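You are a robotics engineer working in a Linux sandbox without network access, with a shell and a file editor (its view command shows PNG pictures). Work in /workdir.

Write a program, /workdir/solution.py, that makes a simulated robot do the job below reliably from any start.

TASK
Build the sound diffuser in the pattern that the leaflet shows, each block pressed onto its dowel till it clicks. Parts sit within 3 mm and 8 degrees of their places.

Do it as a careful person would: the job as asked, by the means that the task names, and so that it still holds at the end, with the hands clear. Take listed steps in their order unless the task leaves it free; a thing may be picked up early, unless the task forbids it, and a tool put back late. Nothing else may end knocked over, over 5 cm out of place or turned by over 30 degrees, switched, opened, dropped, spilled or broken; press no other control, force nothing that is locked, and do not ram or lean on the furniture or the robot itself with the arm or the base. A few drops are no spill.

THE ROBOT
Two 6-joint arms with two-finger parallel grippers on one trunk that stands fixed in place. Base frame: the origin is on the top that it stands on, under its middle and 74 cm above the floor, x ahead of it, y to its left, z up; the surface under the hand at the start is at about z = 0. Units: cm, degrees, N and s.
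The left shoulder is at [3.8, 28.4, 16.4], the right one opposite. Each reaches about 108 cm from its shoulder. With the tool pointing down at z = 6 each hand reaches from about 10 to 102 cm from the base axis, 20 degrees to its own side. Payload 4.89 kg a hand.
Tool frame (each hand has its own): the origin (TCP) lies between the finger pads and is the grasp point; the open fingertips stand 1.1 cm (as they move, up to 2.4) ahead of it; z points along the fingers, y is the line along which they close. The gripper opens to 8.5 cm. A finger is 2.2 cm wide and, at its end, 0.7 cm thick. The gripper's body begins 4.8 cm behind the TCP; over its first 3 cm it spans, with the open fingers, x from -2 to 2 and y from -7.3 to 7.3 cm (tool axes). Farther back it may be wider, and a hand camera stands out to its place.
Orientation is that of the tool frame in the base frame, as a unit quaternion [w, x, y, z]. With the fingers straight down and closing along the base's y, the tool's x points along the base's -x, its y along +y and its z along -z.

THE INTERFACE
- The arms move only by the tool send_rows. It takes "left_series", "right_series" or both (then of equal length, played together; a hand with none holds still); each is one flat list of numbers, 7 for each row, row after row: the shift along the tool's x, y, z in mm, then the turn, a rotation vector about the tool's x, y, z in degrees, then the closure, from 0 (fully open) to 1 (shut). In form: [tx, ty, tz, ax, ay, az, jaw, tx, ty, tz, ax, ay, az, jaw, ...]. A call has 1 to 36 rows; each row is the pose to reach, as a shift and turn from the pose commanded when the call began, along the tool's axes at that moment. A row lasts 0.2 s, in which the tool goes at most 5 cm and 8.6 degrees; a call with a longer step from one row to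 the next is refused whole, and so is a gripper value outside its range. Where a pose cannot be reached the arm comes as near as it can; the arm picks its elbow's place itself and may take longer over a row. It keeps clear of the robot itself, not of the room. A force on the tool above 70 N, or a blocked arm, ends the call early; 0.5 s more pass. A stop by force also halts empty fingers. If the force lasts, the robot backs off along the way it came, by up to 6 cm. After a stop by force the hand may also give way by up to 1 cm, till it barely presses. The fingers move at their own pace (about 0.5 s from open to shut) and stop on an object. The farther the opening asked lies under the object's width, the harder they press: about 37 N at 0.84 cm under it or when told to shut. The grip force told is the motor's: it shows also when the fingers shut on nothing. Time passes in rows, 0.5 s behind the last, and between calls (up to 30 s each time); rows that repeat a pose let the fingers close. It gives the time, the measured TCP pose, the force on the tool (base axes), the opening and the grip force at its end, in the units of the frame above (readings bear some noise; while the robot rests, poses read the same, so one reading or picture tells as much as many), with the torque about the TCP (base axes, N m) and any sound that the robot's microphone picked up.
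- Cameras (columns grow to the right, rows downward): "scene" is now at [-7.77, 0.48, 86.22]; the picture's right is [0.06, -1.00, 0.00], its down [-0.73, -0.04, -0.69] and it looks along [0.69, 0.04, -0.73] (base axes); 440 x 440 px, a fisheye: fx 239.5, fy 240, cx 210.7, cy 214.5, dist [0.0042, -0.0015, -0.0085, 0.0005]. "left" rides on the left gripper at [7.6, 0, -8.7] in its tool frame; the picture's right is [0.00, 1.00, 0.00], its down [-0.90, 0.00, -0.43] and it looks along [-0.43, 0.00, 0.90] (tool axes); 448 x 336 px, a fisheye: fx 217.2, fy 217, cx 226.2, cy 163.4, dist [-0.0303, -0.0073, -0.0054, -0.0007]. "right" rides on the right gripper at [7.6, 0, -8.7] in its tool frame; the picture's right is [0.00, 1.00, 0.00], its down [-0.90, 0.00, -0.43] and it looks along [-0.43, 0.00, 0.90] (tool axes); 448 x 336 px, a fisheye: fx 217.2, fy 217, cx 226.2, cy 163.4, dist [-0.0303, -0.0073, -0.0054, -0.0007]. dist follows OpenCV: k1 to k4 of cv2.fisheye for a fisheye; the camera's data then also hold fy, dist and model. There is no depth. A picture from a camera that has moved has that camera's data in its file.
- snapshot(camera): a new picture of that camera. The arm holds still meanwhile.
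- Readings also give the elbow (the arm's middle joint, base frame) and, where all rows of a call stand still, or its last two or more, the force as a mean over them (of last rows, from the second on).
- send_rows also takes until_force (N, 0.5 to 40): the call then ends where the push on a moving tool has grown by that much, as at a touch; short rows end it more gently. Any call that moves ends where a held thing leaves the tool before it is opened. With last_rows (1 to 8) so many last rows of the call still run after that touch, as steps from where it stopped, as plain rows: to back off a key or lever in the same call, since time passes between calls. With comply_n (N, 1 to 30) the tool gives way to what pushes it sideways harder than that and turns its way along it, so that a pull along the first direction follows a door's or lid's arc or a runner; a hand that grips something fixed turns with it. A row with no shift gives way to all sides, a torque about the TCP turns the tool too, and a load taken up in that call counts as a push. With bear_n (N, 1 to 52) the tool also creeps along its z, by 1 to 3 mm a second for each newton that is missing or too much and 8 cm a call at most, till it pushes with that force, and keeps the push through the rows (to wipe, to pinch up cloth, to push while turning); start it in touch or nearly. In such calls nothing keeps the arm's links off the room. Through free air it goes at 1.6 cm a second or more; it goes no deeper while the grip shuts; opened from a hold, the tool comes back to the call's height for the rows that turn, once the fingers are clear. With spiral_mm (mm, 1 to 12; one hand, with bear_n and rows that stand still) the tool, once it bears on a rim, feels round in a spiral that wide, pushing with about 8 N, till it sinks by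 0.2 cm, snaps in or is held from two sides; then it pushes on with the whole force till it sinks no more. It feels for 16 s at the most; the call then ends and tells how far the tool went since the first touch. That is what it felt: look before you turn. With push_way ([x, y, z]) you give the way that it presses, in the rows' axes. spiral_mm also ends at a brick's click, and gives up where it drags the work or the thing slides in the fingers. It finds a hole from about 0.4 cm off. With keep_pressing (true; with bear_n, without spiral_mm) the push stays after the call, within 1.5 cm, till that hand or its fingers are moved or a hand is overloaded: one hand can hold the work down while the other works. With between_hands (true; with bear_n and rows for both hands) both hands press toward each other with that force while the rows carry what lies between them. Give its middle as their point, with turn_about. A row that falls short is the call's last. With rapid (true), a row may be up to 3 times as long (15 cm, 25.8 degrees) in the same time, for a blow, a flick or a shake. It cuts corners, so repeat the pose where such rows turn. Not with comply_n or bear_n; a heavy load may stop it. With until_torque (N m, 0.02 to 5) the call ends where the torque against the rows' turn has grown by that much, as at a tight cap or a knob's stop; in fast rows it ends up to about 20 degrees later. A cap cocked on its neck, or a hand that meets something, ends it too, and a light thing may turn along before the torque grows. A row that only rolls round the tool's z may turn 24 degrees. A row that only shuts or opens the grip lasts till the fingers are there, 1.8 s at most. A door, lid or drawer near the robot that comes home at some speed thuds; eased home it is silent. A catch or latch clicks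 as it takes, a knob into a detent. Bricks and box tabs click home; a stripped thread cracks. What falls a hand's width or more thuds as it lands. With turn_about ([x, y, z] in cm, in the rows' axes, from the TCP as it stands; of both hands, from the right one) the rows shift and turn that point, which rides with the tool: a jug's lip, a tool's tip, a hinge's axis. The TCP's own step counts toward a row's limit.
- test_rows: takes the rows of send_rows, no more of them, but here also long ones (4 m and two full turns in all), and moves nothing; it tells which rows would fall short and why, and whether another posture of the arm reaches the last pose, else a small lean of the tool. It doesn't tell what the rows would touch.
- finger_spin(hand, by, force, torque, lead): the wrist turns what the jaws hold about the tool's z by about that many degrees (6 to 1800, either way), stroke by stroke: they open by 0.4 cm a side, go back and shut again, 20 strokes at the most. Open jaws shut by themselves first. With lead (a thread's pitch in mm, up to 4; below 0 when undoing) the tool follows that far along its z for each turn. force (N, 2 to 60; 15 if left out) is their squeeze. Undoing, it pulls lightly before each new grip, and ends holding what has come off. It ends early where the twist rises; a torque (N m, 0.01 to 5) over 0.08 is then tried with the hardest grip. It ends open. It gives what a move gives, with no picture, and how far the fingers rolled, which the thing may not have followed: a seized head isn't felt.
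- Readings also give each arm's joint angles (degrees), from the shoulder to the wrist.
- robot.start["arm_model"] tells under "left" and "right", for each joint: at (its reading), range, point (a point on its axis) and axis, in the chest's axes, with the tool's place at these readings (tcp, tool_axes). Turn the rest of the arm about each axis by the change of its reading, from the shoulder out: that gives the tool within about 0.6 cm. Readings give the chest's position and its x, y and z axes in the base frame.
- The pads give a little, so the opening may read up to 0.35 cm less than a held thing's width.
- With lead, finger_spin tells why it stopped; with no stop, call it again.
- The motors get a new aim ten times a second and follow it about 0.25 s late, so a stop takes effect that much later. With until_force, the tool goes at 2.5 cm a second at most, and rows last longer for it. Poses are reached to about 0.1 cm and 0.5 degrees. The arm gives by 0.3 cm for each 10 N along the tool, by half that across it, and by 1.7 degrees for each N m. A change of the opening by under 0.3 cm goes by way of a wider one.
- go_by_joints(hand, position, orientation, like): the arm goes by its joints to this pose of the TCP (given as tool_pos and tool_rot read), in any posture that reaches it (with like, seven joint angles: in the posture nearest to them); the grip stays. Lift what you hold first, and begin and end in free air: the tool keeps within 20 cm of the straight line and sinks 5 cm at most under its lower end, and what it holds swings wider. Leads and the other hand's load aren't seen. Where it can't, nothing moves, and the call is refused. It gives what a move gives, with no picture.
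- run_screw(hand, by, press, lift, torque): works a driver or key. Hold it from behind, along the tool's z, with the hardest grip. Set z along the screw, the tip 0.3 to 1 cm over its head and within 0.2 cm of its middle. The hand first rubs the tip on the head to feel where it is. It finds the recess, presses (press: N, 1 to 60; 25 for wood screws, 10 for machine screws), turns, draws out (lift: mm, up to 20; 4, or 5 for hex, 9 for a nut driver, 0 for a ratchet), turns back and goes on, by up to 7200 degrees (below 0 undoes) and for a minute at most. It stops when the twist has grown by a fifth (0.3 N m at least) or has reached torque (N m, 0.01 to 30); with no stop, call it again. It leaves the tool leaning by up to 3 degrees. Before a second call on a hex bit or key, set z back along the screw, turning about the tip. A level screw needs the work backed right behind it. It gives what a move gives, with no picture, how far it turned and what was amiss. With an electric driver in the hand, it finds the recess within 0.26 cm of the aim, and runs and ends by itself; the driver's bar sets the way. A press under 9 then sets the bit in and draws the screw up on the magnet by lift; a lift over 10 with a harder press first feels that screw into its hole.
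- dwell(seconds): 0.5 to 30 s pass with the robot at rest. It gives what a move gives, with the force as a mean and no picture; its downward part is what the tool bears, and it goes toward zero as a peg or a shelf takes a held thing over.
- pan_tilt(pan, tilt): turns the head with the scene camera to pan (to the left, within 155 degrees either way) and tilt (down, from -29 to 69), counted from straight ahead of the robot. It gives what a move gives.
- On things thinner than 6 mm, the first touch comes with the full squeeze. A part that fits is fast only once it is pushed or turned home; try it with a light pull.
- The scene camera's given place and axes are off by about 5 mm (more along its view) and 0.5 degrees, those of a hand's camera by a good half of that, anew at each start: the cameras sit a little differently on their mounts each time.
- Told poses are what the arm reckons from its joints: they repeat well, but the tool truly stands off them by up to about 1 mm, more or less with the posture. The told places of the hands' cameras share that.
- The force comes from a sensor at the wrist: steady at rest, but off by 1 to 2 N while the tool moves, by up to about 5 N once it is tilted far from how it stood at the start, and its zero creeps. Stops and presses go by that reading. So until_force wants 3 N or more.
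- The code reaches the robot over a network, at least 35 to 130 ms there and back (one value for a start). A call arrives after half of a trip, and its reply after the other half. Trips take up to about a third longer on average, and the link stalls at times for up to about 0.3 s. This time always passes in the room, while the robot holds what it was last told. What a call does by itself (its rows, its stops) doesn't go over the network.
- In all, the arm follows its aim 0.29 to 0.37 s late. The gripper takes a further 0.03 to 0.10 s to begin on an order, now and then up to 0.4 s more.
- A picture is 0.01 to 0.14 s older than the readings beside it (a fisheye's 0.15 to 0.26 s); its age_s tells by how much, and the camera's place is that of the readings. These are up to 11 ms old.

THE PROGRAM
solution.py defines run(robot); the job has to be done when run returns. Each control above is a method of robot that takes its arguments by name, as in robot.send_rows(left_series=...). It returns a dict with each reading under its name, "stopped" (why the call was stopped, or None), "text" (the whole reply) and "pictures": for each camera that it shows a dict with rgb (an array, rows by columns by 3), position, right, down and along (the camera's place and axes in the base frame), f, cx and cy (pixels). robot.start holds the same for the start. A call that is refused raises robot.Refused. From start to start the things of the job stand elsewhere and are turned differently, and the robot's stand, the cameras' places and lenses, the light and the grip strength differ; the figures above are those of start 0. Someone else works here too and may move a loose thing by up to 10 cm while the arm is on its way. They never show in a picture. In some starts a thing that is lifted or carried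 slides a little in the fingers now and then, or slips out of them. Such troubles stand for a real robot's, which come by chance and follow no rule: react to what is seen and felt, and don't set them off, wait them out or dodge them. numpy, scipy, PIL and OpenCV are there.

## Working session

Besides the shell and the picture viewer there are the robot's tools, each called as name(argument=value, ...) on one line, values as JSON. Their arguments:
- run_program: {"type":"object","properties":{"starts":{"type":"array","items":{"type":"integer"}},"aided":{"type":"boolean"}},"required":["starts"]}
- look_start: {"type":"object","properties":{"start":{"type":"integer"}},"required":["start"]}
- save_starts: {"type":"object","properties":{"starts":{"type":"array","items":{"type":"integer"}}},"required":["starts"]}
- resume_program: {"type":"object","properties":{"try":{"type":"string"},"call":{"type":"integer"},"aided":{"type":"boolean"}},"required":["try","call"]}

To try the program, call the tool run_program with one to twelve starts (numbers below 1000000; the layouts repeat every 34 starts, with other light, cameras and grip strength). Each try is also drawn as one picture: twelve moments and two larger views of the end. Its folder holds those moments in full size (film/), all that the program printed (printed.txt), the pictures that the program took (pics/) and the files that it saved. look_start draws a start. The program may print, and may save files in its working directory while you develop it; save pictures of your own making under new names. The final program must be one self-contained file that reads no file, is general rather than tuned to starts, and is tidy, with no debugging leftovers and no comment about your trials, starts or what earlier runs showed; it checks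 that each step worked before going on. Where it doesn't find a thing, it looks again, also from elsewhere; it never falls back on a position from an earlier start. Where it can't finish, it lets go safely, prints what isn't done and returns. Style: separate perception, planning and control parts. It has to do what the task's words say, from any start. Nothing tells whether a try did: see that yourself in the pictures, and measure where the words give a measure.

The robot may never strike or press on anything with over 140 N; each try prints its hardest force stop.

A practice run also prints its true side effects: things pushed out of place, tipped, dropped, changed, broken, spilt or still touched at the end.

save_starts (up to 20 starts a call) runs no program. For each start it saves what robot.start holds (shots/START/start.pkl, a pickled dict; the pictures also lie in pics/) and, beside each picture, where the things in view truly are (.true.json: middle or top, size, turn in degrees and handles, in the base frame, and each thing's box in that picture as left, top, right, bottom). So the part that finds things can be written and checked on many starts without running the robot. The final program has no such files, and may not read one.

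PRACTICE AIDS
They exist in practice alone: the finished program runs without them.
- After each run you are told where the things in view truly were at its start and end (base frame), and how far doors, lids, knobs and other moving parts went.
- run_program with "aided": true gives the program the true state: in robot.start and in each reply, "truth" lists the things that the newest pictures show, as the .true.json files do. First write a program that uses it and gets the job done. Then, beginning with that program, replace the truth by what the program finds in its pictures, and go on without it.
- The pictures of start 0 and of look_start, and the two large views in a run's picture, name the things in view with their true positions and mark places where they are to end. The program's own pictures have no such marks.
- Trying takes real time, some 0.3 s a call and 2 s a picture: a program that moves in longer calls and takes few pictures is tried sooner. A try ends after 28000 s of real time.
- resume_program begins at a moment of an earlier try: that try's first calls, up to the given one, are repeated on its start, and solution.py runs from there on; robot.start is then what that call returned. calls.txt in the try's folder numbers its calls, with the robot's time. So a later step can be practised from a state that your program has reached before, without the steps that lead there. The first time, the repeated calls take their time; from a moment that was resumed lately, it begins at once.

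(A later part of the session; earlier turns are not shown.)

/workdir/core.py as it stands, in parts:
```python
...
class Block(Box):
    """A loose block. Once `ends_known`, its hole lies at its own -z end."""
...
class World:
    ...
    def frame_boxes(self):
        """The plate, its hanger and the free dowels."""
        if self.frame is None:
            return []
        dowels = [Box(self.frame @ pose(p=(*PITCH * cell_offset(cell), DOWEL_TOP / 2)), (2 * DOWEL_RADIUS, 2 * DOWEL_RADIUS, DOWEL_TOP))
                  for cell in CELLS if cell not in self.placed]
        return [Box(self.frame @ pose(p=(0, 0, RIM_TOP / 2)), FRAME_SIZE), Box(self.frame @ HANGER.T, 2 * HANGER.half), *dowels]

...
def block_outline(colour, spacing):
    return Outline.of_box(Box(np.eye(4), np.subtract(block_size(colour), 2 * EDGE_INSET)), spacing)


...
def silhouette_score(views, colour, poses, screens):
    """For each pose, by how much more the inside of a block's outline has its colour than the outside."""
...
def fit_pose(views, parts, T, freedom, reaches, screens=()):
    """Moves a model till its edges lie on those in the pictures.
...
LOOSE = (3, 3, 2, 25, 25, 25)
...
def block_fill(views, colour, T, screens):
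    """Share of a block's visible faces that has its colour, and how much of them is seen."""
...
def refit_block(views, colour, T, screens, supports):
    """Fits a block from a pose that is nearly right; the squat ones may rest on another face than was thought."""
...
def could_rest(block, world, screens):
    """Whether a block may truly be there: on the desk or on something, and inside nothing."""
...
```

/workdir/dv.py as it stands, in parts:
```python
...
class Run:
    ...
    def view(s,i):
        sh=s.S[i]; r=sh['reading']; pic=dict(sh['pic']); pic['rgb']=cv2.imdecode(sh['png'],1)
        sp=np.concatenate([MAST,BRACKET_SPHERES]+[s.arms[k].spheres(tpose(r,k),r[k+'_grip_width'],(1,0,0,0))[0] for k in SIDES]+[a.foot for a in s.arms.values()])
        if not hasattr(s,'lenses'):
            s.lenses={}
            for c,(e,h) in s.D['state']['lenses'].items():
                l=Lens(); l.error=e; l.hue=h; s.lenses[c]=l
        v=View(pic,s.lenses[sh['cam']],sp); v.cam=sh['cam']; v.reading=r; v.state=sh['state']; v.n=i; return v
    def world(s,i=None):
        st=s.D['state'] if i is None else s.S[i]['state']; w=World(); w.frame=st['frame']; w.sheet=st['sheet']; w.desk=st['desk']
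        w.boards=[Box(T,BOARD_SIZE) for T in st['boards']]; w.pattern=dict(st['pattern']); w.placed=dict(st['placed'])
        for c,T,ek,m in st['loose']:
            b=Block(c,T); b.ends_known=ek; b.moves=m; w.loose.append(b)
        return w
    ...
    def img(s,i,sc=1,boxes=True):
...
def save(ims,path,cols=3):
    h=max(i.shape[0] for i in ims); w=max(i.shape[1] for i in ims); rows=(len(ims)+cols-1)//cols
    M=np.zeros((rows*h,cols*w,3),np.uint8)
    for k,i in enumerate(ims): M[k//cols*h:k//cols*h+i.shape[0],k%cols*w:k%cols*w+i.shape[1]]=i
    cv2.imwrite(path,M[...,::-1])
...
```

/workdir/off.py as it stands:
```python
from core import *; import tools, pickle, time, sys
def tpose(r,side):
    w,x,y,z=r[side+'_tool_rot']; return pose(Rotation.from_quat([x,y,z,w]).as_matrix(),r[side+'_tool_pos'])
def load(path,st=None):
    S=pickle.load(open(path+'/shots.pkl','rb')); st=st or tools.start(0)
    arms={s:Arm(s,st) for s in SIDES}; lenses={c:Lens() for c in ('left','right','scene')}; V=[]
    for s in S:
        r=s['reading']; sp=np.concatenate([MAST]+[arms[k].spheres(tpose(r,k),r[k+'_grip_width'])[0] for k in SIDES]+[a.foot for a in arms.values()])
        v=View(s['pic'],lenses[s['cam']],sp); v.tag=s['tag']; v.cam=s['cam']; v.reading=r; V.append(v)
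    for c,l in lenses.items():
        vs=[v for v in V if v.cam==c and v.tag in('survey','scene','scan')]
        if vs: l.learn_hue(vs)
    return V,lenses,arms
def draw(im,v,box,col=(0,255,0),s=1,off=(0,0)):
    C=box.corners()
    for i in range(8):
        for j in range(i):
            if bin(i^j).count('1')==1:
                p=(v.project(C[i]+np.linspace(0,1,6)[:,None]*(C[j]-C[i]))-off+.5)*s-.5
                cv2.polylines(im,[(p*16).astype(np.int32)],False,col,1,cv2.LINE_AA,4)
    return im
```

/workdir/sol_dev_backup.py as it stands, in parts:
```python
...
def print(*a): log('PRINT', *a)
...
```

View /workdir/v/a.png

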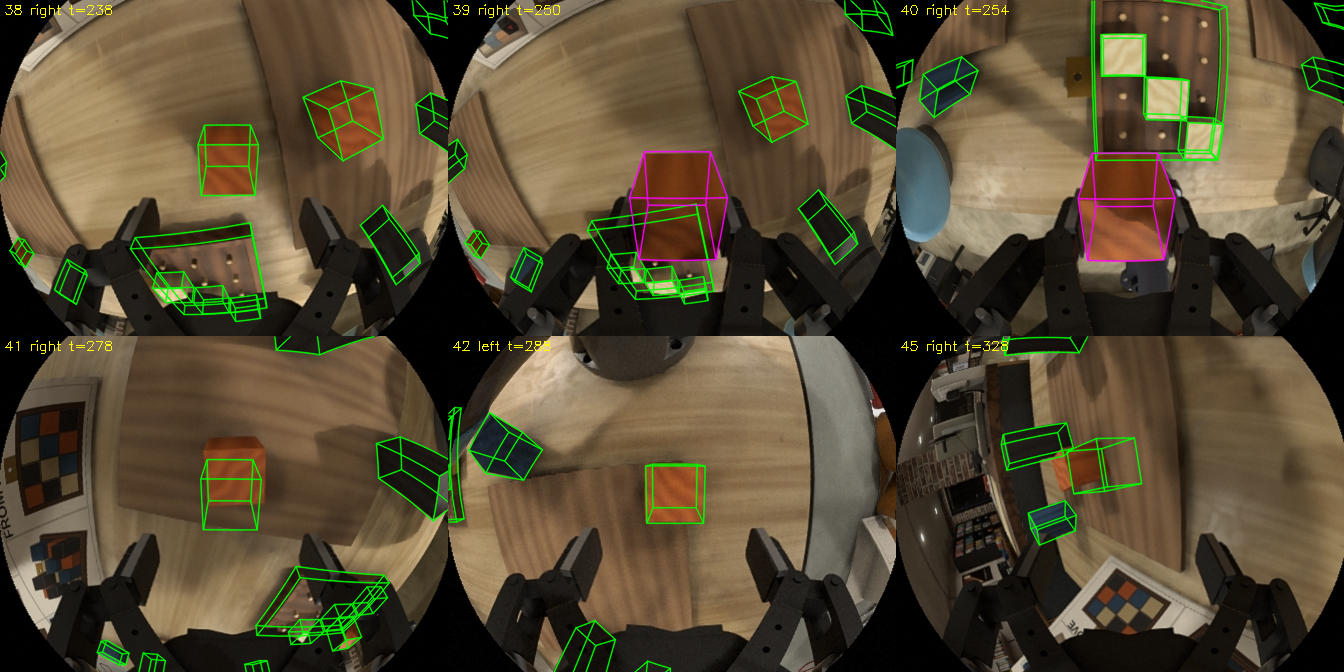

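run_program(starts=[41,43,44,45,46,47,48,49,50,51,52,53])

```text
start 41: the program ran to its end; ended at 1086 s after 531 calls; force stops 0; side effects: none; picture: runs/022_start41/film.png
truly, at the start (base frame, cm): diffuser frame middle [39.2, -3.8, 1.6], turned -89.0 degrees; diffuser block middle [31.6, 20.4, 2.6], turned -12.0 degrees; diffuser block middle [24.4, -38.6, 2.6], turned -176.0 degrees; diffuser block middle [45.1, 11.3, 2.0], turned -96.0 degrees; diffuser block middle [50.3, -46.7, 3.9], turned 115.0 degrees; diffuser block middle [23.5, 9.7, 2.8], turned 152.0 degrees; diffuser block middle [60.1, -27.4, 2.3], turned -72.0 degrees; diffuser block middle [35.7, 31.4, 5.1], turned 122.0 degrees; diffuser block middle [35.3, -45.2, 3.9], turned 51.0 degrees; diffuser block middle [45.9, 30.7, 3.9], turned 84.0 degrees; diffuser block middle [31.8, -16.2, 4.5], turned -89.0 degrees; diffuser block middle [54.6, 49.7, 2.3], turned -32.0 degrees; diffuser block middle [44.3, -27.5, 6.4], turned 157.0 degrees; diffuser leaflet middle [65.7, 2.0, 13.3], turned -92.0 degrees; block board middle [38.3, 27.6, 0.6], turned -91.0 degrees; block board middle [38.5, -33.5, 0.6], turned -90.0 degrees
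truly, at the end (base frame, cm): diffuser frame middle [39.1, -3.8, 1.6], turned -89.0 degrees; diffuser block middle [32.7, 3.1, 3.5], turned -88.0 degrees; diffuser block middle [37.4, -1.5, 3.5], turned -89.0 degrees; diffuser block middle [42.2, -6.1, 3.5], turned -89.0 degrees; diffuser block middle [32.8, -6.3, 4.8], turned -89.0 degrees; diffuser block middle [42.3, -10.8, 6.0], turned -89.0 degrees; diffuser block middle [37.5, -6.2, 6.0], turned -178.0 degrees; diffuser block middle [32.8, -1.6, 6.0], turned -179.0 degrees; diffuser block middle [42.1, 3.3, 4.8], turned 91.0 degrees; diffuser block middle [37.6, -10.9, 4.8], turned 1.0 degrees; diffuser block middle [42.1, -1.4, 7.3], turned -89.0 degrees; diffuser block middle [32.9, -11.0, 7.3], turned -178.0 degrees; diffuser block middle [37.4, 3.2, 7.3], turned -179.0 degrees
truly, parts that move: film viewer take-up reel turns from 0 (shut) to 360 (open) degrees: 0 at the start, 0 to 0 on the way, 0 at the end

start 43: the program ran to its end; ended at 1016 s after 511 calls; force stops 0; side effects: none; picture: runs/022_start43/film.png
truly, at the start (base frame, cm): diffuser frame middle [37.4, -2.5, 1.6], turned -92.0 degrees; diffuser block middle [42.7, 44.0, 2.1], turned 167.0 degrees; diffuser block middle [38.5, -18.6, 2.4], turned 30.0 degrees; diffuser block middle [19.4, 38.3, 2.1], turned -40.0 degrees; diffuser block middle [23.2, -37.3, 3.9], turned 74.0 degrees; diffuser block middle [32.8, 38.3, 5.1], turned 176.0 degrees; diffuser block middle [31.4, -53.5, 2.3], turned -67.0 degrees; diffuser block middle [21.8, -5.2, 4.0], turned 142.0 degrees; diffuser block middle [19.9, -24.3, 3.2], turned -70.0 degrees; diffuser block middle [28.5, 25.0, 3.9], turned 48.0 degrees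; diffuser block middle [47.9, -42.2, 6.4], turned 147.0 degrees; diffuser block middle [44.0, 28.9, 6.4], turned 150.0 degrees; diffuser block middle [61.6, -29.6, 2.3], turned 1.0 degrees; diffuser leaflet middle [66.7, 7.7, 13.3], turned -92.0 degrees; block board middle [36.3, 29.0, 0.6], turned -100.0 degrees; block board middle [38.5, -33.5, 0.6], turned -90.0 degrees
truly, at the end (base frame, cm): diffuser frame middle [37.2, -2.2, 1.6], turned -91.0 degrees; diffuser block middle [31.1, 5.0, 3.5], turned 178.0 degrees; diffuser block middle [40.3, -4.6, 3.5], turned 90.0 degrees; diffuser block middle [35.7, 0.2, 3.5], turned -1.0 degrees; diffuser block middle [30.9, -4.4, 4.8], turned 89.0 degrees; diffuser block middle [40.2, -9.3, 6.0], turned 179.0 degrees; diffuser block middle [35.6, -4.5, 6.0], turned 89.0 degrees; diffuser block middle [31.0, 0.3, 6.0], turned 179.0 degrees; diffuser block middle [35.5, -9.2, 4.8], turned 179.0 degrees; diffuser block middle [40.5, 4.7, 4.8], turned 89.0 degrees; diffuser block middle [40.4, 0.1, 7.3], turned -91.0 degrees; diffuser block middle [35.8, 4.9, 7.3], turned 178.0 degrees; diffuser block middle [30.8, -9.1, 7.3], turned 88.0 degrees
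truly, parts that move: film viewer take-up reel turns from 0 (shut) to 360 (open) degrees: 0 at the start, 0 to 0 on the way, 0 at the end

start 44: the program ran to its end; ended at 587 s after 304 calls; force stops 0; side effects: none; picture: runs/022_start44/film.png
truly, at the start (base frame, cm): diffuser frame middle [41.3, 7.0, 1.6], turned -78.0 degrees; diffuser block middle [27.8, 32.4, 2.6], turned 116.0 degrees; diffuser block middle [32.2, -37.0, 2.4], turned -138.0 degrees; diffuser block middle [21.5, 17.9, 1.5], turned -101.0 degrees; diffuser block middle [37.5, -15.2, 3.9], turned -53.0 degrees; diffuser block middle [55.5, 32.0, 4.1], turned -104.0 degrees; diffuser block middle [28.3, -20.5, 5.1], turned 108.0 degrees; diffuser block middle [45.5, 25.1, 5.1], turned 80.0 degrees; diffuser block middle [28.2, -11.5, 3.9], turned 39.0 degrees; diffuser block middle [37.2, 39.8, 3.9], turned 180.0 degrees; diffuser block middle [36.7, -22.9, 6.4], turned 179.0 degrees; diffuser block middle [37.5, 26.2, 6.4], turned 50.0 degrees; diffuser block middle [51.5, -31.1, 6.4], turned -110.0 degrees; diffuser leaflet middle [67.8, 16.6, 13.3], turned -90.0 degrees; block board middle [36.9, -22.1, 0.6], turned -90.0 degrees; block board middle [35.9, 39.0, 0.6], turned -98.0 degrees
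truly, at the end (base frame, cm): diffuser frame middle [41.0, 7.0, 1.6], turned -78.0 degrees; diffuser block middle [33.4, 12.6, 3.5], turned -168.0 degrees; diffuser block middle [44.6, 5.4, 3.5], turned 12.0 degrees; diffuser block middle [39.0, 9.0, 3.5], turned -78.0 degrees; diffuser block middle [35.4, 3.4, 4.8], turned 12.0 degrees; diffuser block middle [40.0, 4.4, 6.0], turned -168.0 degrees; diffuser block middle [45.6, 0.8, 6.0], turned 103.0 degrees; diffuser block middle [34.4, 8.0, 6.0], turned 12.0 degrees; diffuser block middle [41.0, -0.2, 4.8], turned -168.0 degrees; diffuser block middle [42.6, 14.6, 4.8], turned -167.0 degrees; diffuser block middle [36.4, -1.2, 7.3], turned 102.0 degrees; diffuser block middle [38.0, 13.6, 7.3], turned 103.0 degrees; diffuser block middle [43.6, 10.0, 7.3], turned 12.0 degrees
truly, parts that move: film viewer take-up reel turns from 0 (shut) to 360 (open) degrees: 0 at the start, 0 to 0 on the way, 0 at the end

start 45: the program ran to its end; ended at 714 s after 350 calls; force stops 0; side effects: none; picture: runs/022_start45/film.png
truly, at the start (base frame, cm): diffuser frame middle [37.8, 7.7, 1.6], turned -26.0 degrees; diffuser block middle [32.9, 51.9, 2.6], turned -48.0 degrees; diffuser block middle [18.5, -30.4, 1.5], turned -64.0 degrees; diffuser block middle [54.6, 34.1, 2.1], turned -9.0 degrees; diffuser block middle [36.9, -17.6, 3.9], turned -5.0 degrees; diffuser block middle [18.9, 37.4, 4.5], turned -172.0 degrees; diffuser block middle [45.8, -27.4, 5.1], turned 92.0 degrees; diffuser block middle [18.3, 46.3, 4.0], turned 139.0 degrees; diffuser block middle [37.1, -24.8, 3.9], turned -136.0 degrees; diffuser block middle [28.1, 42.7, 3.9], turned 23.0 degrees; diffuser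 block middle [20.7, -10.9, 5.3], turned 90.0 degrees; diffuser block middle [37.4, 41.3, 6.4], turned 129.0 degrees; diffuser block middle [49.4, -14.4, 6.4], turned -67.0 degrees; block board middle [37.6, 41.1, 0.6], turned -93.0 degrees; block board middle [38.5, -23.5, 0.6], turned -90.0 degrees; diffuser leaflet middle [66.5, 7.3, 13.3], turned -93.0 degrees
truly, at the end (base frame, cm): diffuser frame middle [37.6, 7.7, 1.6], turned -26.0 degrees; diffuser block middle [41.1, 9.4, 3.5], turned -26.0 degrees; diffuser block middle [28.5, 5.2, 3.5], turned -26.0 degrees; diffuser block middle [34.8, 7.3, 3.5], turned -26.0 degrees; diffuser block middle [43.2, 3.1, 4.8], turned -116.0 degrees; diffuser block middle [32.7, 3.1, 6.0], turned -26.0 degrees; diffuser block middle [45.3, 7.3, 6.0], turned 154.0 degrees; diffuser block middle [39.0, 5.2, 6.0], turned -27.0 degrees; diffuser block middle [32.7, 13.6, 4.8], turned -27.0 degrees; diffuser block middle [36.9, 1.0, 4.8], turned -117.0 degrees; diffuser block middle [30.6, 9.4, 7.3], turned -116.0 degrees; diffuser block middle [36.9, 11.5, 7.3], turned 154.0 degrees; diffuser block middle [41.2, -1.1, 7.3], turned -116.0 degrees
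truly, parts that move: film viewer take-up reel turns from 0 (shut) to 360 (open) degrees: 0 at the start, 0 to 0 on the way, 0 at the end

start 46: the program ran to its end; ended at 692 s after 336 calls; force stops 0; side effects: none; picture: runs/022_start46/film.png
truly, at the start (base frame, cm): diffuser frame middle [36.6, -4.4, 1.6], turned -174.0 degrees; diffuser block middle [13.6, 10.7, 1.5], turned 41.0 degrees; diffuser block middle [45.6, -43.4, 2.6], turned 0.0 degrees; diffuser block middle [24.6, 43.5, 2.1], turned -4.0 degrees; diffuser block middle [30.1, -35.0, 3.9], turned 115.0 degrees; diffuser block middle [21.8, 10.8, 4.6], turned 137.0 degrees; diffuser block middle [33.1, -50.7, 2.3], turned 128.0 degrees; diffuser block middle [36.7, 35.1, 5.1], turned 82.0 degrees; diffuser block middle [18.4, -32.3, 3.9], turned 99.0 degrees; diffuser block middle [25.1, 35.0, 3.9], turned 100.0 degrees; diffuser block middle [22.8, -21.1, 6.4], turned -138.0 degrees; diffuser block middle [51.8, 26.2, 5.3], turned -1.0 degrees; diffuser block middle [42.0, -22.4, 6.4], turned 124.0 degrees; diffuser leaflet middle [61.4, -1.2, 13.3], turned -92.0 degrees; block board middle [33.5, 27.5, 0.6], turned -90.0 degrees; block board middle [32.0, -31.8, 0.6], turned -87.0 degrees
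truly, at the end (base frame, cm): diffuser frame middle [36.6, -4.3, 1.6], turned -174.0 degrees; diffuser block middle [38.7, -2.5, 3.5], turned 6.0 degrees; diffuser block middle [34.5, -7.6, 3.5], turned -84.0 degrees; diffuser block middle [42.9, 2.7, 3.5], turned 6.0 degrees; diffuser block middle [29.4, -3.4, 4.8], turned 6.0 degrees; diffuser block middle [29.9, -8.1, 6.0], turned -174.0 degrees; diffuser block middle [34.1, -3.0, 6.0], turned -84.0 degrees; diffuser block middle [38.3, 2.2, 6.0], turned 6.0 degrees; diffuser block middle [33.6, 1.7, 4.8], turned -174.0 degrees; diffuser block middle [43.9, -6.7, 4.8], turned 6.0 degrees; diffuser block middle [43.4, -2.0, 7.3], turned 6.0 degrees; diffuser block middle [28.9, 1.2, 7.3], turned -174.0 degrees; diffuser block middle [39.2, -7.2, 7.3], turned -174.0 degrees
truly, parts that move: film viewer take-up reel turns from 0 (shut) to 360 (open) degrees: 0 at the start, 0 to 0 on the way, 0 at the end

start 47: the program ran to its end; ended at 771 s after 379 calls; force stops 0; side effects: none; picture: runs/022_start47/film.png
truly, at the start (base frame, cm): diffuser frame middle [32.9, 4.1, 1.6], turned 169.0 degrees; diffuser block middle [57.3, 40.4, 1.5], turned 169.0 degrees; diffuser block middle [57.4, -24.1, 1.5], turned -158.0 degrees; diffuser block middle [38.2, 22.6, 2.6], turned 131.0 degrees; diffuser block middle [28.4, -37.5, 3.9], turned -104.0 degrees; diffuser block middle [45.0, 29.2, 5.1], turned -134.0 degrees; diffuser block middle [49.1, -43.3, 2.3], turned -161.0 degrees; diffuser block middle [47.2, 52.3, 2.3], turned -95.0 degrees; diffuser block middle [49.7, -3.8, 2.8], turned -169.0 degrees; diffuser block middle [22.9, 40.2, 3.9], turned 160.0 degrees; diffuser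 block middle [37.9, -34.7, 6.4], turned -175.0 degrees; diffuser block middle [23.0, 25.6, 6.4], turned -122.0 degrees; diffuser block middle [47.9, -19.4, 6.4], turned -153.0 degrees; diffuser leaflet middle [68.1, 5.0, 13.3], turned -90.0 degrees; block board middle [37.5, -24.6, 0.6], turned -87.0 degrees; block board middle [34.3, 36.6, 0.6], turned -105.0 degrees
truly, at the end (base frame, cm): diffuser frame middle [32.8, 4.0, 1.6], turned 169.0 degrees; diffuser block middle [29.9, 1.4, 3.5], turned -10.0 degrees; diffuser block middle [35.4, 5.1, 3.5], turned 169.0 degrees; diffuser block middle [40.9, 8.9, 3.5], turned 79.0 degrees; diffuser block middle [39.2, -0.4, 4.8], turned -100.0 degrees; diffuser block middle [36.3, 9.7, 6.0], turned 80.0 degrees; diffuser block middle [25.3, 2.2, 6.0], turned 79.0 degrees; diffuser block middle [30.8, 6.0, 6.0], turned 79.0 degrees; diffuser block middle [26.2, 6.8, 4.8], turned 80.0 degrees; diffuser block middle [31.6, 10.6, 4.8], turned 79.0 degrees; diffuser block middle [40.0, 4.3, 7.3], turned -101.0 degrees; diffuser block middle [34.5, 0.5, 7.3], turned 170.0 degrees; diffuser block middle [27.0, 11.5, 7.3], turned -100.0 degrees
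truly, parts that move: film viewer take-up reel turns from 0 (shut) to 360 (open) degrees: 0 at the start, 0 to 0 on the way, 0 at the end

start 48: the program ran to its end; ended at 696 s after 343 calls; force stops 0; side effects: none; picture: runs/022_start48/film.png
truly, at the start (base frame, cm): diffuser frame middle [36.9, -16.2, 1.6], turned -178.0 degrees; diffuser block middle [23.4, 14.7, 2.6], turned 162.0 degrees; diffuser block middle [34.2, -34.6, 2.6], turned 33.0 degrees; diffuser block middle [44.4, 26.9, 2.6], turned 12.0 degrees; diffuser block middle [18.6, -28.3, 2.8], turned 65.0 degrees; diffuser block middle [32.1, 11.6, 5.1], turned -33.0 degrees; diffuser block middle [57.7, -51.9, 4.0], turned -27.0 degrees; diffuser block middle [57.5, 26.7, 4.0], turned -114.0 degrees; diffuser block middle [43.0, -62.1, 2.3], turned 19.0 degrees; diffuser block middle [38.3, 2.0, 3.5], turned 125.0 degrees; diffuser block middle [47.1, -31.4, 6.4], turned -161.0 degrees; diffuser block middle [23.7, 25.5, 6.4], turned -26.0 degrees; diffuser block middle [36.7, -49.4, 6.4], turned 10.0 degrees; block board middle [38.5, -43.5, 0.6], turned -90.0 degrees; block board middle [37.6, 17.4, 0.6], turned -90.0 degrees; diffuser leaflet middle [65.6, -24.5, 13.3], turned -91.0 degrees
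truly, at the end (base frame, cm): diffuser frame middle [36.9, -16.2, 1.6], turned -178.0 degrees; diffuser block middle [39.1, -14.5, 3.5], turned -178.0 degrees; diffuser block middle [34.6, -19.4, 3.5], turned 92.0 degrees; diffuser block middle [43.7, -9.7, 3.5], turned 2.0 degrees; diffuser block middle [34.3, -10.0, 4.8], turned -178.0 degrees; diffuser block middle [34.5, -14.7, 6.0], turned -88.0 degrees; diffuser block middle [29.9, -19.5, 6.0], turned 2.0 degrees; diffuser block middle [39.0, -9.8, 6.0], turned -178.0 degrees; diffuser block middle [29.8, -14.8, 4.8], turned 2.0 degrees; diffuser block middle [44.0, -19.1, 4.8], turned 92.0 degrees; diffuser block middle [39.3, -19.2, 7.3], turned -178.0 degrees; diffuser block middle [43.8, -14.4, 7.3], turned 2.0 degrees; diffuser block middle [29.6, -10.1, 7.3], turned -178.0 degrees
truly, parts that move: film viewer take-up reel turns from 0 (shut) to 360 (open) degrees: 0 at the start, 0 to 0 on the way, 0 at the end; gear table second top drawer slides from 0 (shut) to 400 (open) mm: 0 at the start, 0 to 0 on the way, 0 at the end

start 49: the program ran to its end; ended at 768 s after 365 calls; force stops 0; side effects: none; picture: runs/022_start49/film.png
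truly, at the start (base frame, cm): diffuser frame middle [31.4, -0.7, 1.6], turned -111.0 degrees; diffuser block middle [20.8, 19.9, 2.1], turned 15.0 degrees; diffuser block middle [50.4, -6.7, 1.5], turned 179.0 degrees; diffuser block middle [31.5, 36.9, 2.6], turned -151.0 degrees; diffuser block middle [25.9, -32.7, 3.9], turned -48.0 degrees; diffuser block middle [62.0, 30.5, 2.3], turned -99.0 degrees; diffuser block middle [32.5, -41.4, 5.1], turned 40.0 degrees; diffuser block middle [40.8, 35.2, 5.1], turned -150.0 degrees; diffuser block middle [36.1, -33.4, 3.9], turned 157.0 degrees; diffuser block middle [30.2, 23.7, 3.9], turned 77.0 degrees; diffuser block middle [57.6, -28.8, 5.3], turned -66.0 degrees; diffuser block middle [14.8, 29.9, 2.3], turned 96.0 degrees; diffuser block middle [48.4, -22.7, 6.4], turned 137.0 degrees; block board middle [38.1, -30.6, 0.6], turned -91.0 degrees; diffuser leaflet middle [67.1, -1.2, 13.3], turned -90.0 degrees; block board middle [38.5, 32.5, 0.6], turned -90.0 degrees
truly, at the end (base frame, cm): diffuser frame middle [31.4, -0.8, 1.6], turned -110.0 degrees; diffuser block middle [33.5, -4.1, 3.5], turned -21.0 degrees; diffuser block middle [30.7, 2.0, 3.5], turned 160.0 degrees; diffuser block middle [28.0, 8.0, 3.5], turned -110.0 degrees; diffuser block middle [27.5, -6.8, 4.8], turned -111.0 degrees; diffuser block middle [29.1, -2.4, 6.0], turned -111.0 degrees; diffuser block middle [26.3, 3.6, 6.0], turned 69.0 degrees; diffuser block middle [31.9, -8.5, 6.0], turned 160.0 degrees; diffuser block middle [24.7, -0.8, 4.8], turned -110.0 degrees; diffuser block middle [36.8, 4.8, 4.8], turned 159.0 degrees; diffuser block middle [32.4, 6.4, 7.3], turned -21.0 degrees; diffuser block middle [23.1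, -5.2, 7.3], turned -110.0 degrees; diffuser block middle [35.1, 0.4, 7.3], turned 160.0 degrees
truly, parts that move: film viewer take-up reel turns from 0 (shut) to 360 (open) degrees: 0 at the start, 0 to 0 on the way, 0 at the end

start 50: the program ran to its end; ended at 1105 s after 537 calls; force stops 0; side effects: none; picture: runs/022_start50/film.png
truly, at the start (base frame, cm): diffuser frame middle [37.6, -6.6, 1.6], turned -91.0 degrees; diffuser block middle [27.6, 17.3, 2.6], turned -166.0 degrees; diffuser block middle [33.7, -29.6, 2.6], turned 95.0 degrees; diffuser block middle [19.3, 18.2, 1.5], turned 115.0 degrees; diffuser block middle [36.6, -43.2, 3.9], turned -56.0 degrees; diffuser block middle [44.2, 23.1, 5.1], turned -34.0 degrees; diffuser block middle [22.1, -17.0, 4.0], turned -20.0 degrees; diffuser block middle [46.3, 42.6, 2.3], turned -80.0 degrees; diffuser block middle [50.5, -49.3, 3.9], turned -151.0 degrees; diffuser block middle [20.3, 27.1, 3.3], turned 70.0 degrees; diffuser block middle [33.2, -19.6, 4.0], turned -91.0 degrees; diffuser block middle [34.3, 9.4, 6.4], turned -180.0 degrees; diffuser block middle [63.3, -31.2, 2.3], turned 13.0 degrees; block board middle [38.5, 22.5, 0.6], turned -90.0 degrees; diffuser leaflet middle [65.2, -6.4, 13.3], turned -89.0 degrees; block board middle [38.5, -38.5, 0.6], turned -90.0 degrees
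truly, at the end (base frame, cm): diffuser frame middle [37.5, -6.7, 1.6], turned -92.0 degrees; diffuser block middle [31.4, 0.5, 3.5], turned -92.0 degrees; diffuser block middle [40.6, -9.1, 3.5], turned 89.0 degrees; diffuser block middle [36.0, -4.3, 3.5], turned 89.0 degrees; diffuser block middle [35.7, -13.7, 4.8], turned -91.0 degrees; diffuser block middle [31.3, -4.2, 6.0], turned -2.0 degrees; diffuser block middle [35.9, -9.0, 6.0], turned 89.0 degrees; diffuser block middle [40.4, -13.8, 6.0], turned -1.0 degrees; diffuser block middle [31.2, -8.9, 4.8], turned -92.0 degrees; diffuser block middle [40.8, 0.3, 4.8], turned 88.0 degrees; diffuser block middle [40.7, -4.4, 7.3], turned -92.0 degrees; diffuser block middle [36.1, 0.4, 7.3], turned -2.0 degrees; diffuser block middle [31.0, -13.6, 7.3], turned -1.0 degrees
truly, parts that move: film viewer take-up reel turns from 0 (shut) to 360 (open) degrees: 0 at the start, 0 to 0 on the way, 0 at the end

start 51: the program ran to its end; ended at 891 s after 446 calls; force stops 0; side effects: none; picture: runs/022_start51/film.png
truly, at the start (base frame, cm): diffuser frame middle [33.4, 2.7, 1.6], turned -103.0 degrees; diffuser block middle [23.3, 21.2, 2.6], turned -122.0 degrees; diffuser block middle [34.8, -33.0, 2.6], turned 91.0 degrees; diffuser block middle [50.3, 45.5, 2.6], turned 121.0 degrees; diffuser block middle [27.4, -39.7, 3.9], turned -161.0 degrees; diffuser block middle [25.0, 41.6, 5.1], turned 139.0 degrees; diffuser block middle [31.2, -15.7, 5.1], turned 72.0 degrees; diffuser block middle [19.5, 32.2, 4.4], turned 25.0 degrees; diffuser block middle [23.6, -14.8, 3.9], turned 175.0 degrees; diffuser block middle [51.9, 37.2, 3.9], turned -109.0 degrees; diffuser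 block middle [49.4, -11.2, 5.3], turned -164.0 degrees; diffuser block middle [29.7, 53.5, 2.3], turned -156.0 degrees; diffuser block middle [38.3, -14.9, 6.4], turned 169.0 degrees; diffuser leaflet middle [66.7, 7.8, 13.3], turned -91.0 degrees; block board middle [38.5, 32.5, 0.6], turned -90.0 degrees; block board middle [38.5, -28.5, 0.6], turned -90.0 degrees
truly, at the end (base frame, cm): diffuser frame middle [33.2, 2.7, 1.6], turned -102.0 degrees; diffuser block middle [32.2, 5.4, 3.5], turned -102.0 degrees; diffuser block middle [35.8, -0.2, 3.5], turned 78.0 degrees; diffuser block middle [28.6, 11.0, 3.5], turned -12.0 degrees; diffuser block middle [26.6, 1.8, 4.8], turned -12.0 degrees; diffuser block middle [27.6, 6.4, 6.0], turned 77.0 degrees; diffuser block middle [34.8, -4.8, 6.0], turned 78.0 degrees; diffuser block middle [31.2, 0.8, 6.0], turned -12.0 degrees; diffuser block middle [30.2, -3.8, 4.8], turned 78.0 degrees; diffuser block middle [37.8, 8.9, 4.8], turned -13.0 degrees; diffuser block middle [36.8, 4.3, 7.3], turned 168.0 degrees; diffuser block middle [25.6, -2.8, 7.3], turned -103.0 degrees; diffuser block middle [33.2, 9.9, 7.3], turned 167.0 degrees
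truly, parts that move: film viewer take-up reel turns from 0 (shut) to 360 (open) degrees: 0 at the start, 0 to 0 on the way, 0 at the end

start 52: the program ran to its end; ended at 786 s after 383 calls; force stops 0; side effects: none; picture: runs/022_start52/film.png
truly, at the start (base frame, cm): diffuser frame middle [31.1, 5.3, 1.6], turned 87.0 degrees; diffuser block middle [30.6, 40.0, 2.6], turned -170.0 degrees; diffuser block middle [50.7, -14.9, 2.6], turned -174.0 degrees; diffuser block middle [19.7, 27.5, 1.5], turned 54.0 degrees; diffuser block middle [42.5, -29.3, 3.9], turned 98.0 degrees; diffuser block middle [42.3, 24.7, 5.1], turned 39.0 degrees; diffuser block middle [45.7, -2.9, 4.0], turned 112.0 degrees; diffuser block middle [46.4, 55.6, 2.3], turned -33.0 degrees; diffuser block middle [20.9, -23.0, 3.4], turned 9.0 degrees; diffuser block middle [49.1, 14.3, 2.8], turned -173.0 degrees; diffuser block middle [15.2, -31.3, 2.3], turned 170.0 degrees; diffuser block middle [23.0, 45.3, 6.4], turned 143.0 degrees; diffuser block middle [57.1, -22.8, 5.3], turned 0.0 degrees; diffuser leaflet middle [65.8, 7.6, 13.3], turned -89.0 degrees; block board middle [38.5, -23.5, 0.6], turned -90.0 degrees; block board middle [38.2, 36.9, 0.6], turned -89.0 degrees
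truly, at the end (base frame, cm): diffuser frame middle [31.0, 5.4, 1.6], turned 87.0 degrees; diffuser block middle [36.9, -1.9, 3.5], turned 178.0 degrees; diffuser block middle [28.0, 7.9, 3.5], turned -3.0 degrees; diffuser block middle [27.5, -1.5, 4.8], turned 87.0 degrees; diffuser block middle [37.1, 2.8, 6.0], turned -3.0 degrees; diffuser block middle [28.2, 12.6, 6.0], turned 87.0 degrees; diffuser block middle [32.7, 7.7, 6.0], turned -3.0 degrees; diffuser block middle [32.9, 12.4, 4.8], turned 177.0 degrees; diffuser block middle [37.4, 7.5, 4.8], turned 177.0 degrees; diffuser block middle [27.8, 3.2, 7.3], turned 178.0 degrees; diffuser block middle [37.6, 12.2, 7.3], turned 87.0 degrees; diffuser block middle [32.2, -1.7, 7.3], turned -93.0 degrees
truly, parts that move: film viewer take-up reel turns from 0 (shut) to 360 (open) degrees: 0 at the start, 0 to 0 on the way, 0 at the end

start 53: the program ran to its end; ended at 660 s after 326 calls; force stops 0; side effects: none; picture: runs/022_start53/film.png
truly, at the start (base frame, cm): diffuser frame middle [28.9, -4.2, 1.6], turned 25.0 degrees; diffuser block middle [19.3, 14.5, 1.5], turned -158.0 degrees; diffuser block middle [23.0, -24.0, 2.6], turned -118.0 degrees; diffuser block middle [56.5, 31.9, 2.1], turned -56.0 degrees; diffuser block middle [32.5, -42.0, 3.9], turned 91.0 degrees; diffuser block middle [39.3, 14.0, 5.1], turned -143.0 degrees; diffuser block middle [28.1, -33.0, 5.1], turned -53.0 degrees; diffuser block middle [49.0, 19.4, 5.1], turned 36.0 degrees; diffuser block middle [39.6, -51.1, 3.3], turned -76.0 degrees; diffuser block middle [37.8, 41.4, 3.9], turned -150.0 degrees; diffuser block middle [45.5, -31.7, 6.4], turned -10.0 degrees; diffuser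 block middle [29.9, 48.0, 2.3], turned -12.0 degrees; diffuser block middle [43.4, -40.5, 6.4], turned 35.0 degrees; block board middle [37.0, -34.6, 0.6], turned -90.0 degrees; block board middle [38.5, 27.5, 0.6], turned -90.0 degrees; diffuser leaflet middle [66.8, -7.5, 13.3], turned -88.0 degrees
truly, at the end (base frame, cm): diffuser frame middle [28.8, -4.3, 1.6], turned 25.0 degrees; diffuser block middle [25.1, -13.0, 3.5], turned 115.0 degrees; diffuser block middle [27.4, -6.7, 3.5], turned -155.0 degrees; diffuser block middle [29.6, -0.5, 3.5], turned -64.0 degrees; diffuser block middle [33.6, -9.0, 4.8], turned 115.0 degrees; diffuser block middle [29.4, -11.0, 6.0], turned 115.0 degrees; diffuser block middle [31.6, -4.7, 6.0], turned 25.0 degrees; diffuser block middle [33.9, 1.6, 6.0], turned 115.0 degrees; diffuser block middle [35.9, -2.7, 4.8], turned 25.0 degrees; diffuser block middle [21.1, -4.5, 4.8], turned 115.0 degrees; diffuser block middle [25.4, -2.5, 7.3], turned 115.0 degrees; diffuser block middle [23.1, -8.7, 7.3], turned 115.0 degrees; diffuser block middle [37.9, -6.9, 7.3], turned 115.0 degrees
truly, parts that move: film viewer take-up reel turns from 0 (shut) to 360 (open) degrees: 0 at the start, 0 to 0 on the way, 0 at the end
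```

```bash
cd /workdir; sed -i 's/grep -E "PRINT|CRASH/grep -v "held thing left\\|All twelve" | grep -E "PRINT|CRASH/' sm; ./sm 022 150 10; python3 - <<'EOF'
from dv import *
R=Run('022_start52'); n=len(R.S); save([R.img(i,1,False) for i in (n-3,n-2,n-1)],'v/a.png',3)
EOF
```

```text
== 022_start41
[484 p61] LOSE blue[23.49 9.73 2.86] t97 s0.97
[484 p61] the blue block isn't where it was
[646 p77] The blue block has slipped out of the left hand.
[731 p86] The blue block has slipped out of the right hand.
[1086 p121] END placed 12 calls 412 real 1467 cpu 44
== 022_start43
[216 p55] LOSE cream[19.43 38.3 1.96] t16 s0.96
[216 p55] the cream block isn't where it was
[309 p65] The cream block has slipped out of the right hand.
[344 p71] LOSE cream[19.43 38.32 1.92] t17 s0.78
[344 p71] the cream block isn't where it was
[686 p100] The blue block has slipped out of the right hand.
[912 p121] The black block has slipped out of the right hand.
[1016 p133] END placed 12 calls 380 real 1474 cpu 49
== 022_start44
[330 p48] SHORT l [46.59 39.01 57.02] [46.62, 39.53, 56.82] [-16.0, -5.2, 0.0, 60.5, 55.2, 89.6, -1.1] t: 330.1
[586 p70] END placed 12 calls 236 real 839 cpu 24
== 022_start45
[117 p30] LOSE cream[32.77 51.9 2.6] t0 s0.90
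[117 p30] the cream block isn't where it was
[422 p56] SHORT r [19.26 45.38 7.55] [19.79, 44.95, 8.64] [64.0, 53.9, 0.0, 56.8, 119.9, 59.5, -72.3] t: 422.1
[423 p56] SHORT r [19.26 45.38 7.55] [19.79, 44.95, 8.64] [64.0, 53.9, 0.0, 56.8, 119.9, 59.4, -72.3] t: 423.2
[425 p56] SHORT r [22.05 42.94 13.49] [22.6, 42.46, 14.61] [61.4, 48.3, 0.0, 57.7, 113.7, 59.1, -75.3] t: 425.0
[426 p56] LOSE blue[18.24 46.28 4.] t0 s0.94
[426 p56] the blue block wasn't grasped
[714 p80] END placed 12 calls 272 real 1019 cpu 28
== 022_start46
[234 p39] SHORT r [18.87 -32.32 6.85] [19.28, -32.08, 8.6] [-7.5, -42.4, 0.0, 152.3, 95.4, 94.4, 163.9] t: 234.2
[235 p39] SHORT r [18.87 -32.32 6.85] [19.28, -32.08, 8.6] [-7.5, -42.4, 0.0, 152.3, 95.4, 94.4, 164.0] t: 235.3
[237 p39] SHORT r [20.66 -32.02 13.61] [21.07, -31.79, 15.34] [-6.0, -41.7, 0.0, 141.9, 85.6, 94.0, 165.4] t: 237.1
[237 p39] the right hand didn't arrive: None
[692 p74] END placed 12 calls 264 real 982 cpu 26
== 022_start47
[445 p57] The blue block has slipped out of the right hand.
[771 p86] END placed 12 calls 295 real 1075 cpu 28
== 022_start48
[212 p37] LOSE cream[34.19 -34.6 2.6] t0 s0.81
[212 p37] the cream block wasn't grasped
[696 p77] END placed 12 calls 268 real 976 cpu 28
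== 022_start49
[768 p80] END placed 12 calls 287 real 1054 cpu 27
== 022_start50
[250 p41] LOSE cream[19.3 18.16 1.5] t0 s0.79
[250 p41] the cream block wasn't grasped
[399 p53] the left arm can't make way
[429 p55] The orange block has slipped out of the right hand.
[513 p62] The blue block has slipped out of the right hand.
[552 p66] The blue block has slipped out of the left hand.
[888 p97] The black block has slipped out of the right hand.
[1105 p117] END placed 12 calls 422 real 1556 cpu 42
== 022_start51
[296 p42] The orange block has slipped out of the left hand.
[392 p53] LOSE orange[58.49 39.01 2.25] t90 s1.00
[392 p53] the orange block isn't where it was
[728 p84] The black block has slipped out of the left hand.
[891 p102] END placed 12 calls 346 real 1289 cpu 34
== 022_start52
[399 p52] LOSE blue[45.76 -2.91 4.] t0 s0.83
[399 p52] the blue block isn't where it was
[675 p77] SHORT l [40.03 -18.44 6.95] [39.64, -18.45, 6.55] [39.6, 54.0, 0.0, 54.6, 65.6, 60.9, 27.7] t: 675.3
[786 p84] END placed 12 calls 301 real 1175 cpu 30
== 022_start53
[660 p73] END placed 12 calls 255 real 952 cpu 25
```

View /workdir/v/a.png

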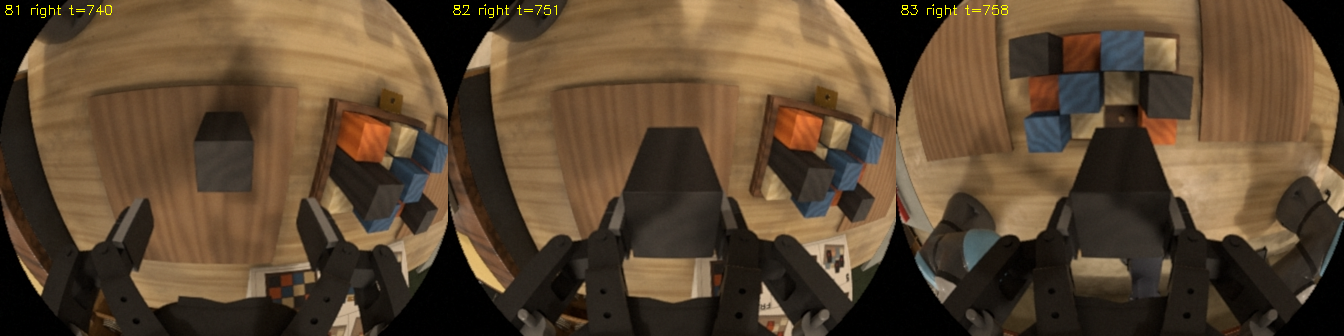

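```bash
cd /workdir && ./tl 022_start52 655 690 XXX; echo; ./tl 022_start46 220 270 XXX; echo; ./tl 022_start45 405 450 XXX; echo; ./tl 022_start43 20 240 | grep -v "look_at" | head -20; ./tl 022_start50 385 410
```

```text
[655 p76] tracked black[15.25 -31.27 2.25] t90 s0.95 True 9
[655 p76] pick (left, black[15.25 -31.27 2.25] t90 s0.95, 7.4, tilt, 32, pitch, 122) 0.2s
[668 p77] held black 1.0 43 [-0.73 -0.05 0.06] [-0.04 -17.36 -0.17]
[668 p77] set_down (([40.03, -18.44, 3.95]), 49) 0.2s
[675 p77] SHORT l [40.03 -18.44 6.95] [39.64, -18.45, 6.55] [39.6, 54.0, 0.0, 54.6, 65.6, 60.9, 27.7] t: 675.3
[675 p78] held black 1.0 58 [0.03 0.05 -0.01] [0.03 -0.02 0.14]
[675 p78] set_down (([37.52, -18.5 , 3.92]), 49) 0.1s
[684 p78] send l 4 p [37.5, -18.48, 4.05] F [0.8, 0.6, 0.3] w 4.46 15 (left hand): F by as None
[690 p78] pick (left, black[33.48 -18.49 3.35] t90 s0.95, 7.4, tilt, 45, pitch, 45) 0.1s

[224 p38] PLACED (0, 2) cream 3
[224 p38] pick (right, orange[18.45 -32.5 3.85] t0 s0.93, 7.4, tilt, 15, pitch, 15) 0.3s
[228 p39] tracked orange[18.56 -32.37 3.85] t0 s0.93 False 8
[228 p39] pick (right, orange[18.56 -32.37 3.85] t0 s0.93, 7.4, tilt, 15, pitch, 15) 0.2s
[234 p39] SHORT r [18.87 -32.32 6.85] [19.28, -32.08, 8.6] [-7.5, -42.4, 0.0, 152.3, 95.4, 94.4, 163.9] t: 234.2
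[235 p39] SHORT r [18.87 -32.32 6.85] [19.28, -32.08, 8.6] [-7.5, -42.4, 0.0, 152.3, 95.4, 94.4, 164.0] t: 235.3
[237 p39] SHORT r [20.66 -32.02 13.61] [21.07, -31.79, 15.34] [-6.0, -41.7, 0.0, 141.9, 85.6, 94.0, 165.4] t: 237.1
[237 p39] PRINT Trying again: the right hand didnt arrive: None
[237 p39] pick (left, orange[18.56 -32.37 3.85] t0 s0.93, 7.4, tilt, 15, pitch, 15) 0.3s
[253 p40] hole orange 1 0.036 t 0
[253 p40] tracked orange[18.46 -32.38 3.85] t0 s0.93 True 9
[253 p40] pick (left, orange[18.46 -32.38 3.85] t0 s0.93, 7.4, tilt, 15, pitch, 15) 0.3s
[264 p41] held orange 0.95 85 [-0.04 -0.09 -0.12] [-0.03 -0.41 0.13]

[409 p55] PLACED (0, 3) blue 7
[409 p55] pick (right, blue[18.22 46.3 4.] t0 s0.94, 6.4, tilt, 32, pitch, 32) 0.3s
[416 p56] tracked blue[18.24 46.28 4.] t0 s0.94 False 8
[416 p56] pick (right, blue[18.24 46.28 4.] t0 s0.94, 6.4, tilt, 32, pitch, 32) 0.3s
[422 p56] SHORT r [19.26 45.38 7.55] [19.79, 44.95, 8.64] [64.0, 53.9, 0.0, 56.8, 119.9, 59.5, -72.3] t: 422.1
[423 p56] SHORT r [19.26 45.38 7.55] [19.79, 44.95, 8.64] [64.0, 53.9, 0.0, 56.8, 119.9, 59.4, -72.3] t: 423.2
[425 p56] SHORT r [22.05 42.94 13.49] [22.6, 42.46, 14.61] [61.4, 48.3, 0.0, 57.7, 113.7, 59.1, -75.3] t: 425.0
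[426 p56] LOSE blue[18.24 46.28 4.] t0 s0.94
[426 p56] PRINT Trying again: the blue block wasnt grasped

[107 p30] add None {cream: 1}
[107 p30] survey ((-63.5), (53.5)) [35.79 -2.44] -91.8 aoabecubabecubaoecubaoab [([-0.55, 0.08, -0.26]), ([0.11, 0.03, 0.05]), ([0., 0., 0.])] 
[158 p45] add None {cream: 1}
[158 p45] add [5. -49.5 2.5] {cream: 1}
[158 p45] add [5. -37.5 2.5] {cream: 1}
[164 p46] add [5. -1.5 2.5] {cream: 1}
[172 p47] add [5. 34.5 2.5] {}
[204 p53] pick (left, cream[19.4 38.31 1.93] t17 s0.96, 7.4, tilt, 41, pitch, 58) 0.7s
[213 p54] hole cream 1 0.034 t 16
[213 p54] tracked cream[19.43 38.3 1.96] t16 s0.96 True 3
[213 p54] pick (left, cream[19.43 38.3 1.96] t16 s0.96, 7.4, tilt, 29, pitch, 45) 0.6s
[213 p54] pick (left, cream[19.43 38.3 1.96] t16 s0.96, 7.4, tilt, 29, pitch, 45) 0.6s
[216 p55] LOSE cream[19.43 38.3 1.96] t16 s0.96
[216 p55] PRINT Trying again: the cream block isnt where it was
[233 p58] add [19.43 38.3 3.] {cream: -1}
[389 p53] send r 12 p [31.27, -8.82, 6.94] F [-0.1, 0.7, 0.2] w 4.48 17 (right hand): F by a snap
[389 p53] ERR r orange [-0.04 0.01 0.03] spirals 0 pitch 0
[394 p53] PLACED (2, 2) orange 5
[394 p53] pick (right, orange[20.22 27. 3.13] t17 s0.89, 7.4, tilt, 17, pitch, 0) 0.2s
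[399 p53] PRINT Trying again: the left arm cant make way
[399 p53] pick (right, orange[20.22 27. 3.13] t17 s0.89, 7.4, tilt, 17, pitch, 0) 0.2s
```

```bash
cd /workdir && cat > t13.py <<'EOF'
from dv import *
R=Run('022_start43')
for i in (54,70):
    v=R.view(i); w=R.world(i)
    b=min((b for b in w.loose if b.colour=='cream'), key=lambda b: np.linalg.norm(b.centre-(19.4,38.3,2)))
    screens=w.screens(b); sup=screens+w.boards+w.frame_boxes()
    fit=refit_block([v],'cream',b.T,screens,sup)
    print(i, v.eye, b.centre, fit.support, fit.count, fit.T[:3,3], could_rest(Block('cream',fit.T),w,screens), block_fill([v],'cream',b.T,screens), silhouette_score([v],'cream',b.T[None],screens), fit_pose([v],[(block_outline('cream',.7),'cream')],b.T,LOOSE,(.5,.3,.25),screens).support)
save([R.img(54),R.img(70),R.img(70,1,False)],'v/a.png',3)
EOF
python3 t13.py
```

```text
54 [20.56 36.43 21.56] [19.43 38.3   1.96] 0.46367483332027704 38 [19.42 38.25  2.17] True (np.float64(0.4415195307115678), np.float64(0.9987637545801643)) [0.19] 0.9632697952421088
70 [30.46 29.06 13.64] [19.43 38.32  1.92] 0.023486979848140774 38 [19.38 38.35  2.05] True (np.float64(0.03676575764056577), np.float64(0.9963421984689089)) [0.02] 0.9174760250668776
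```

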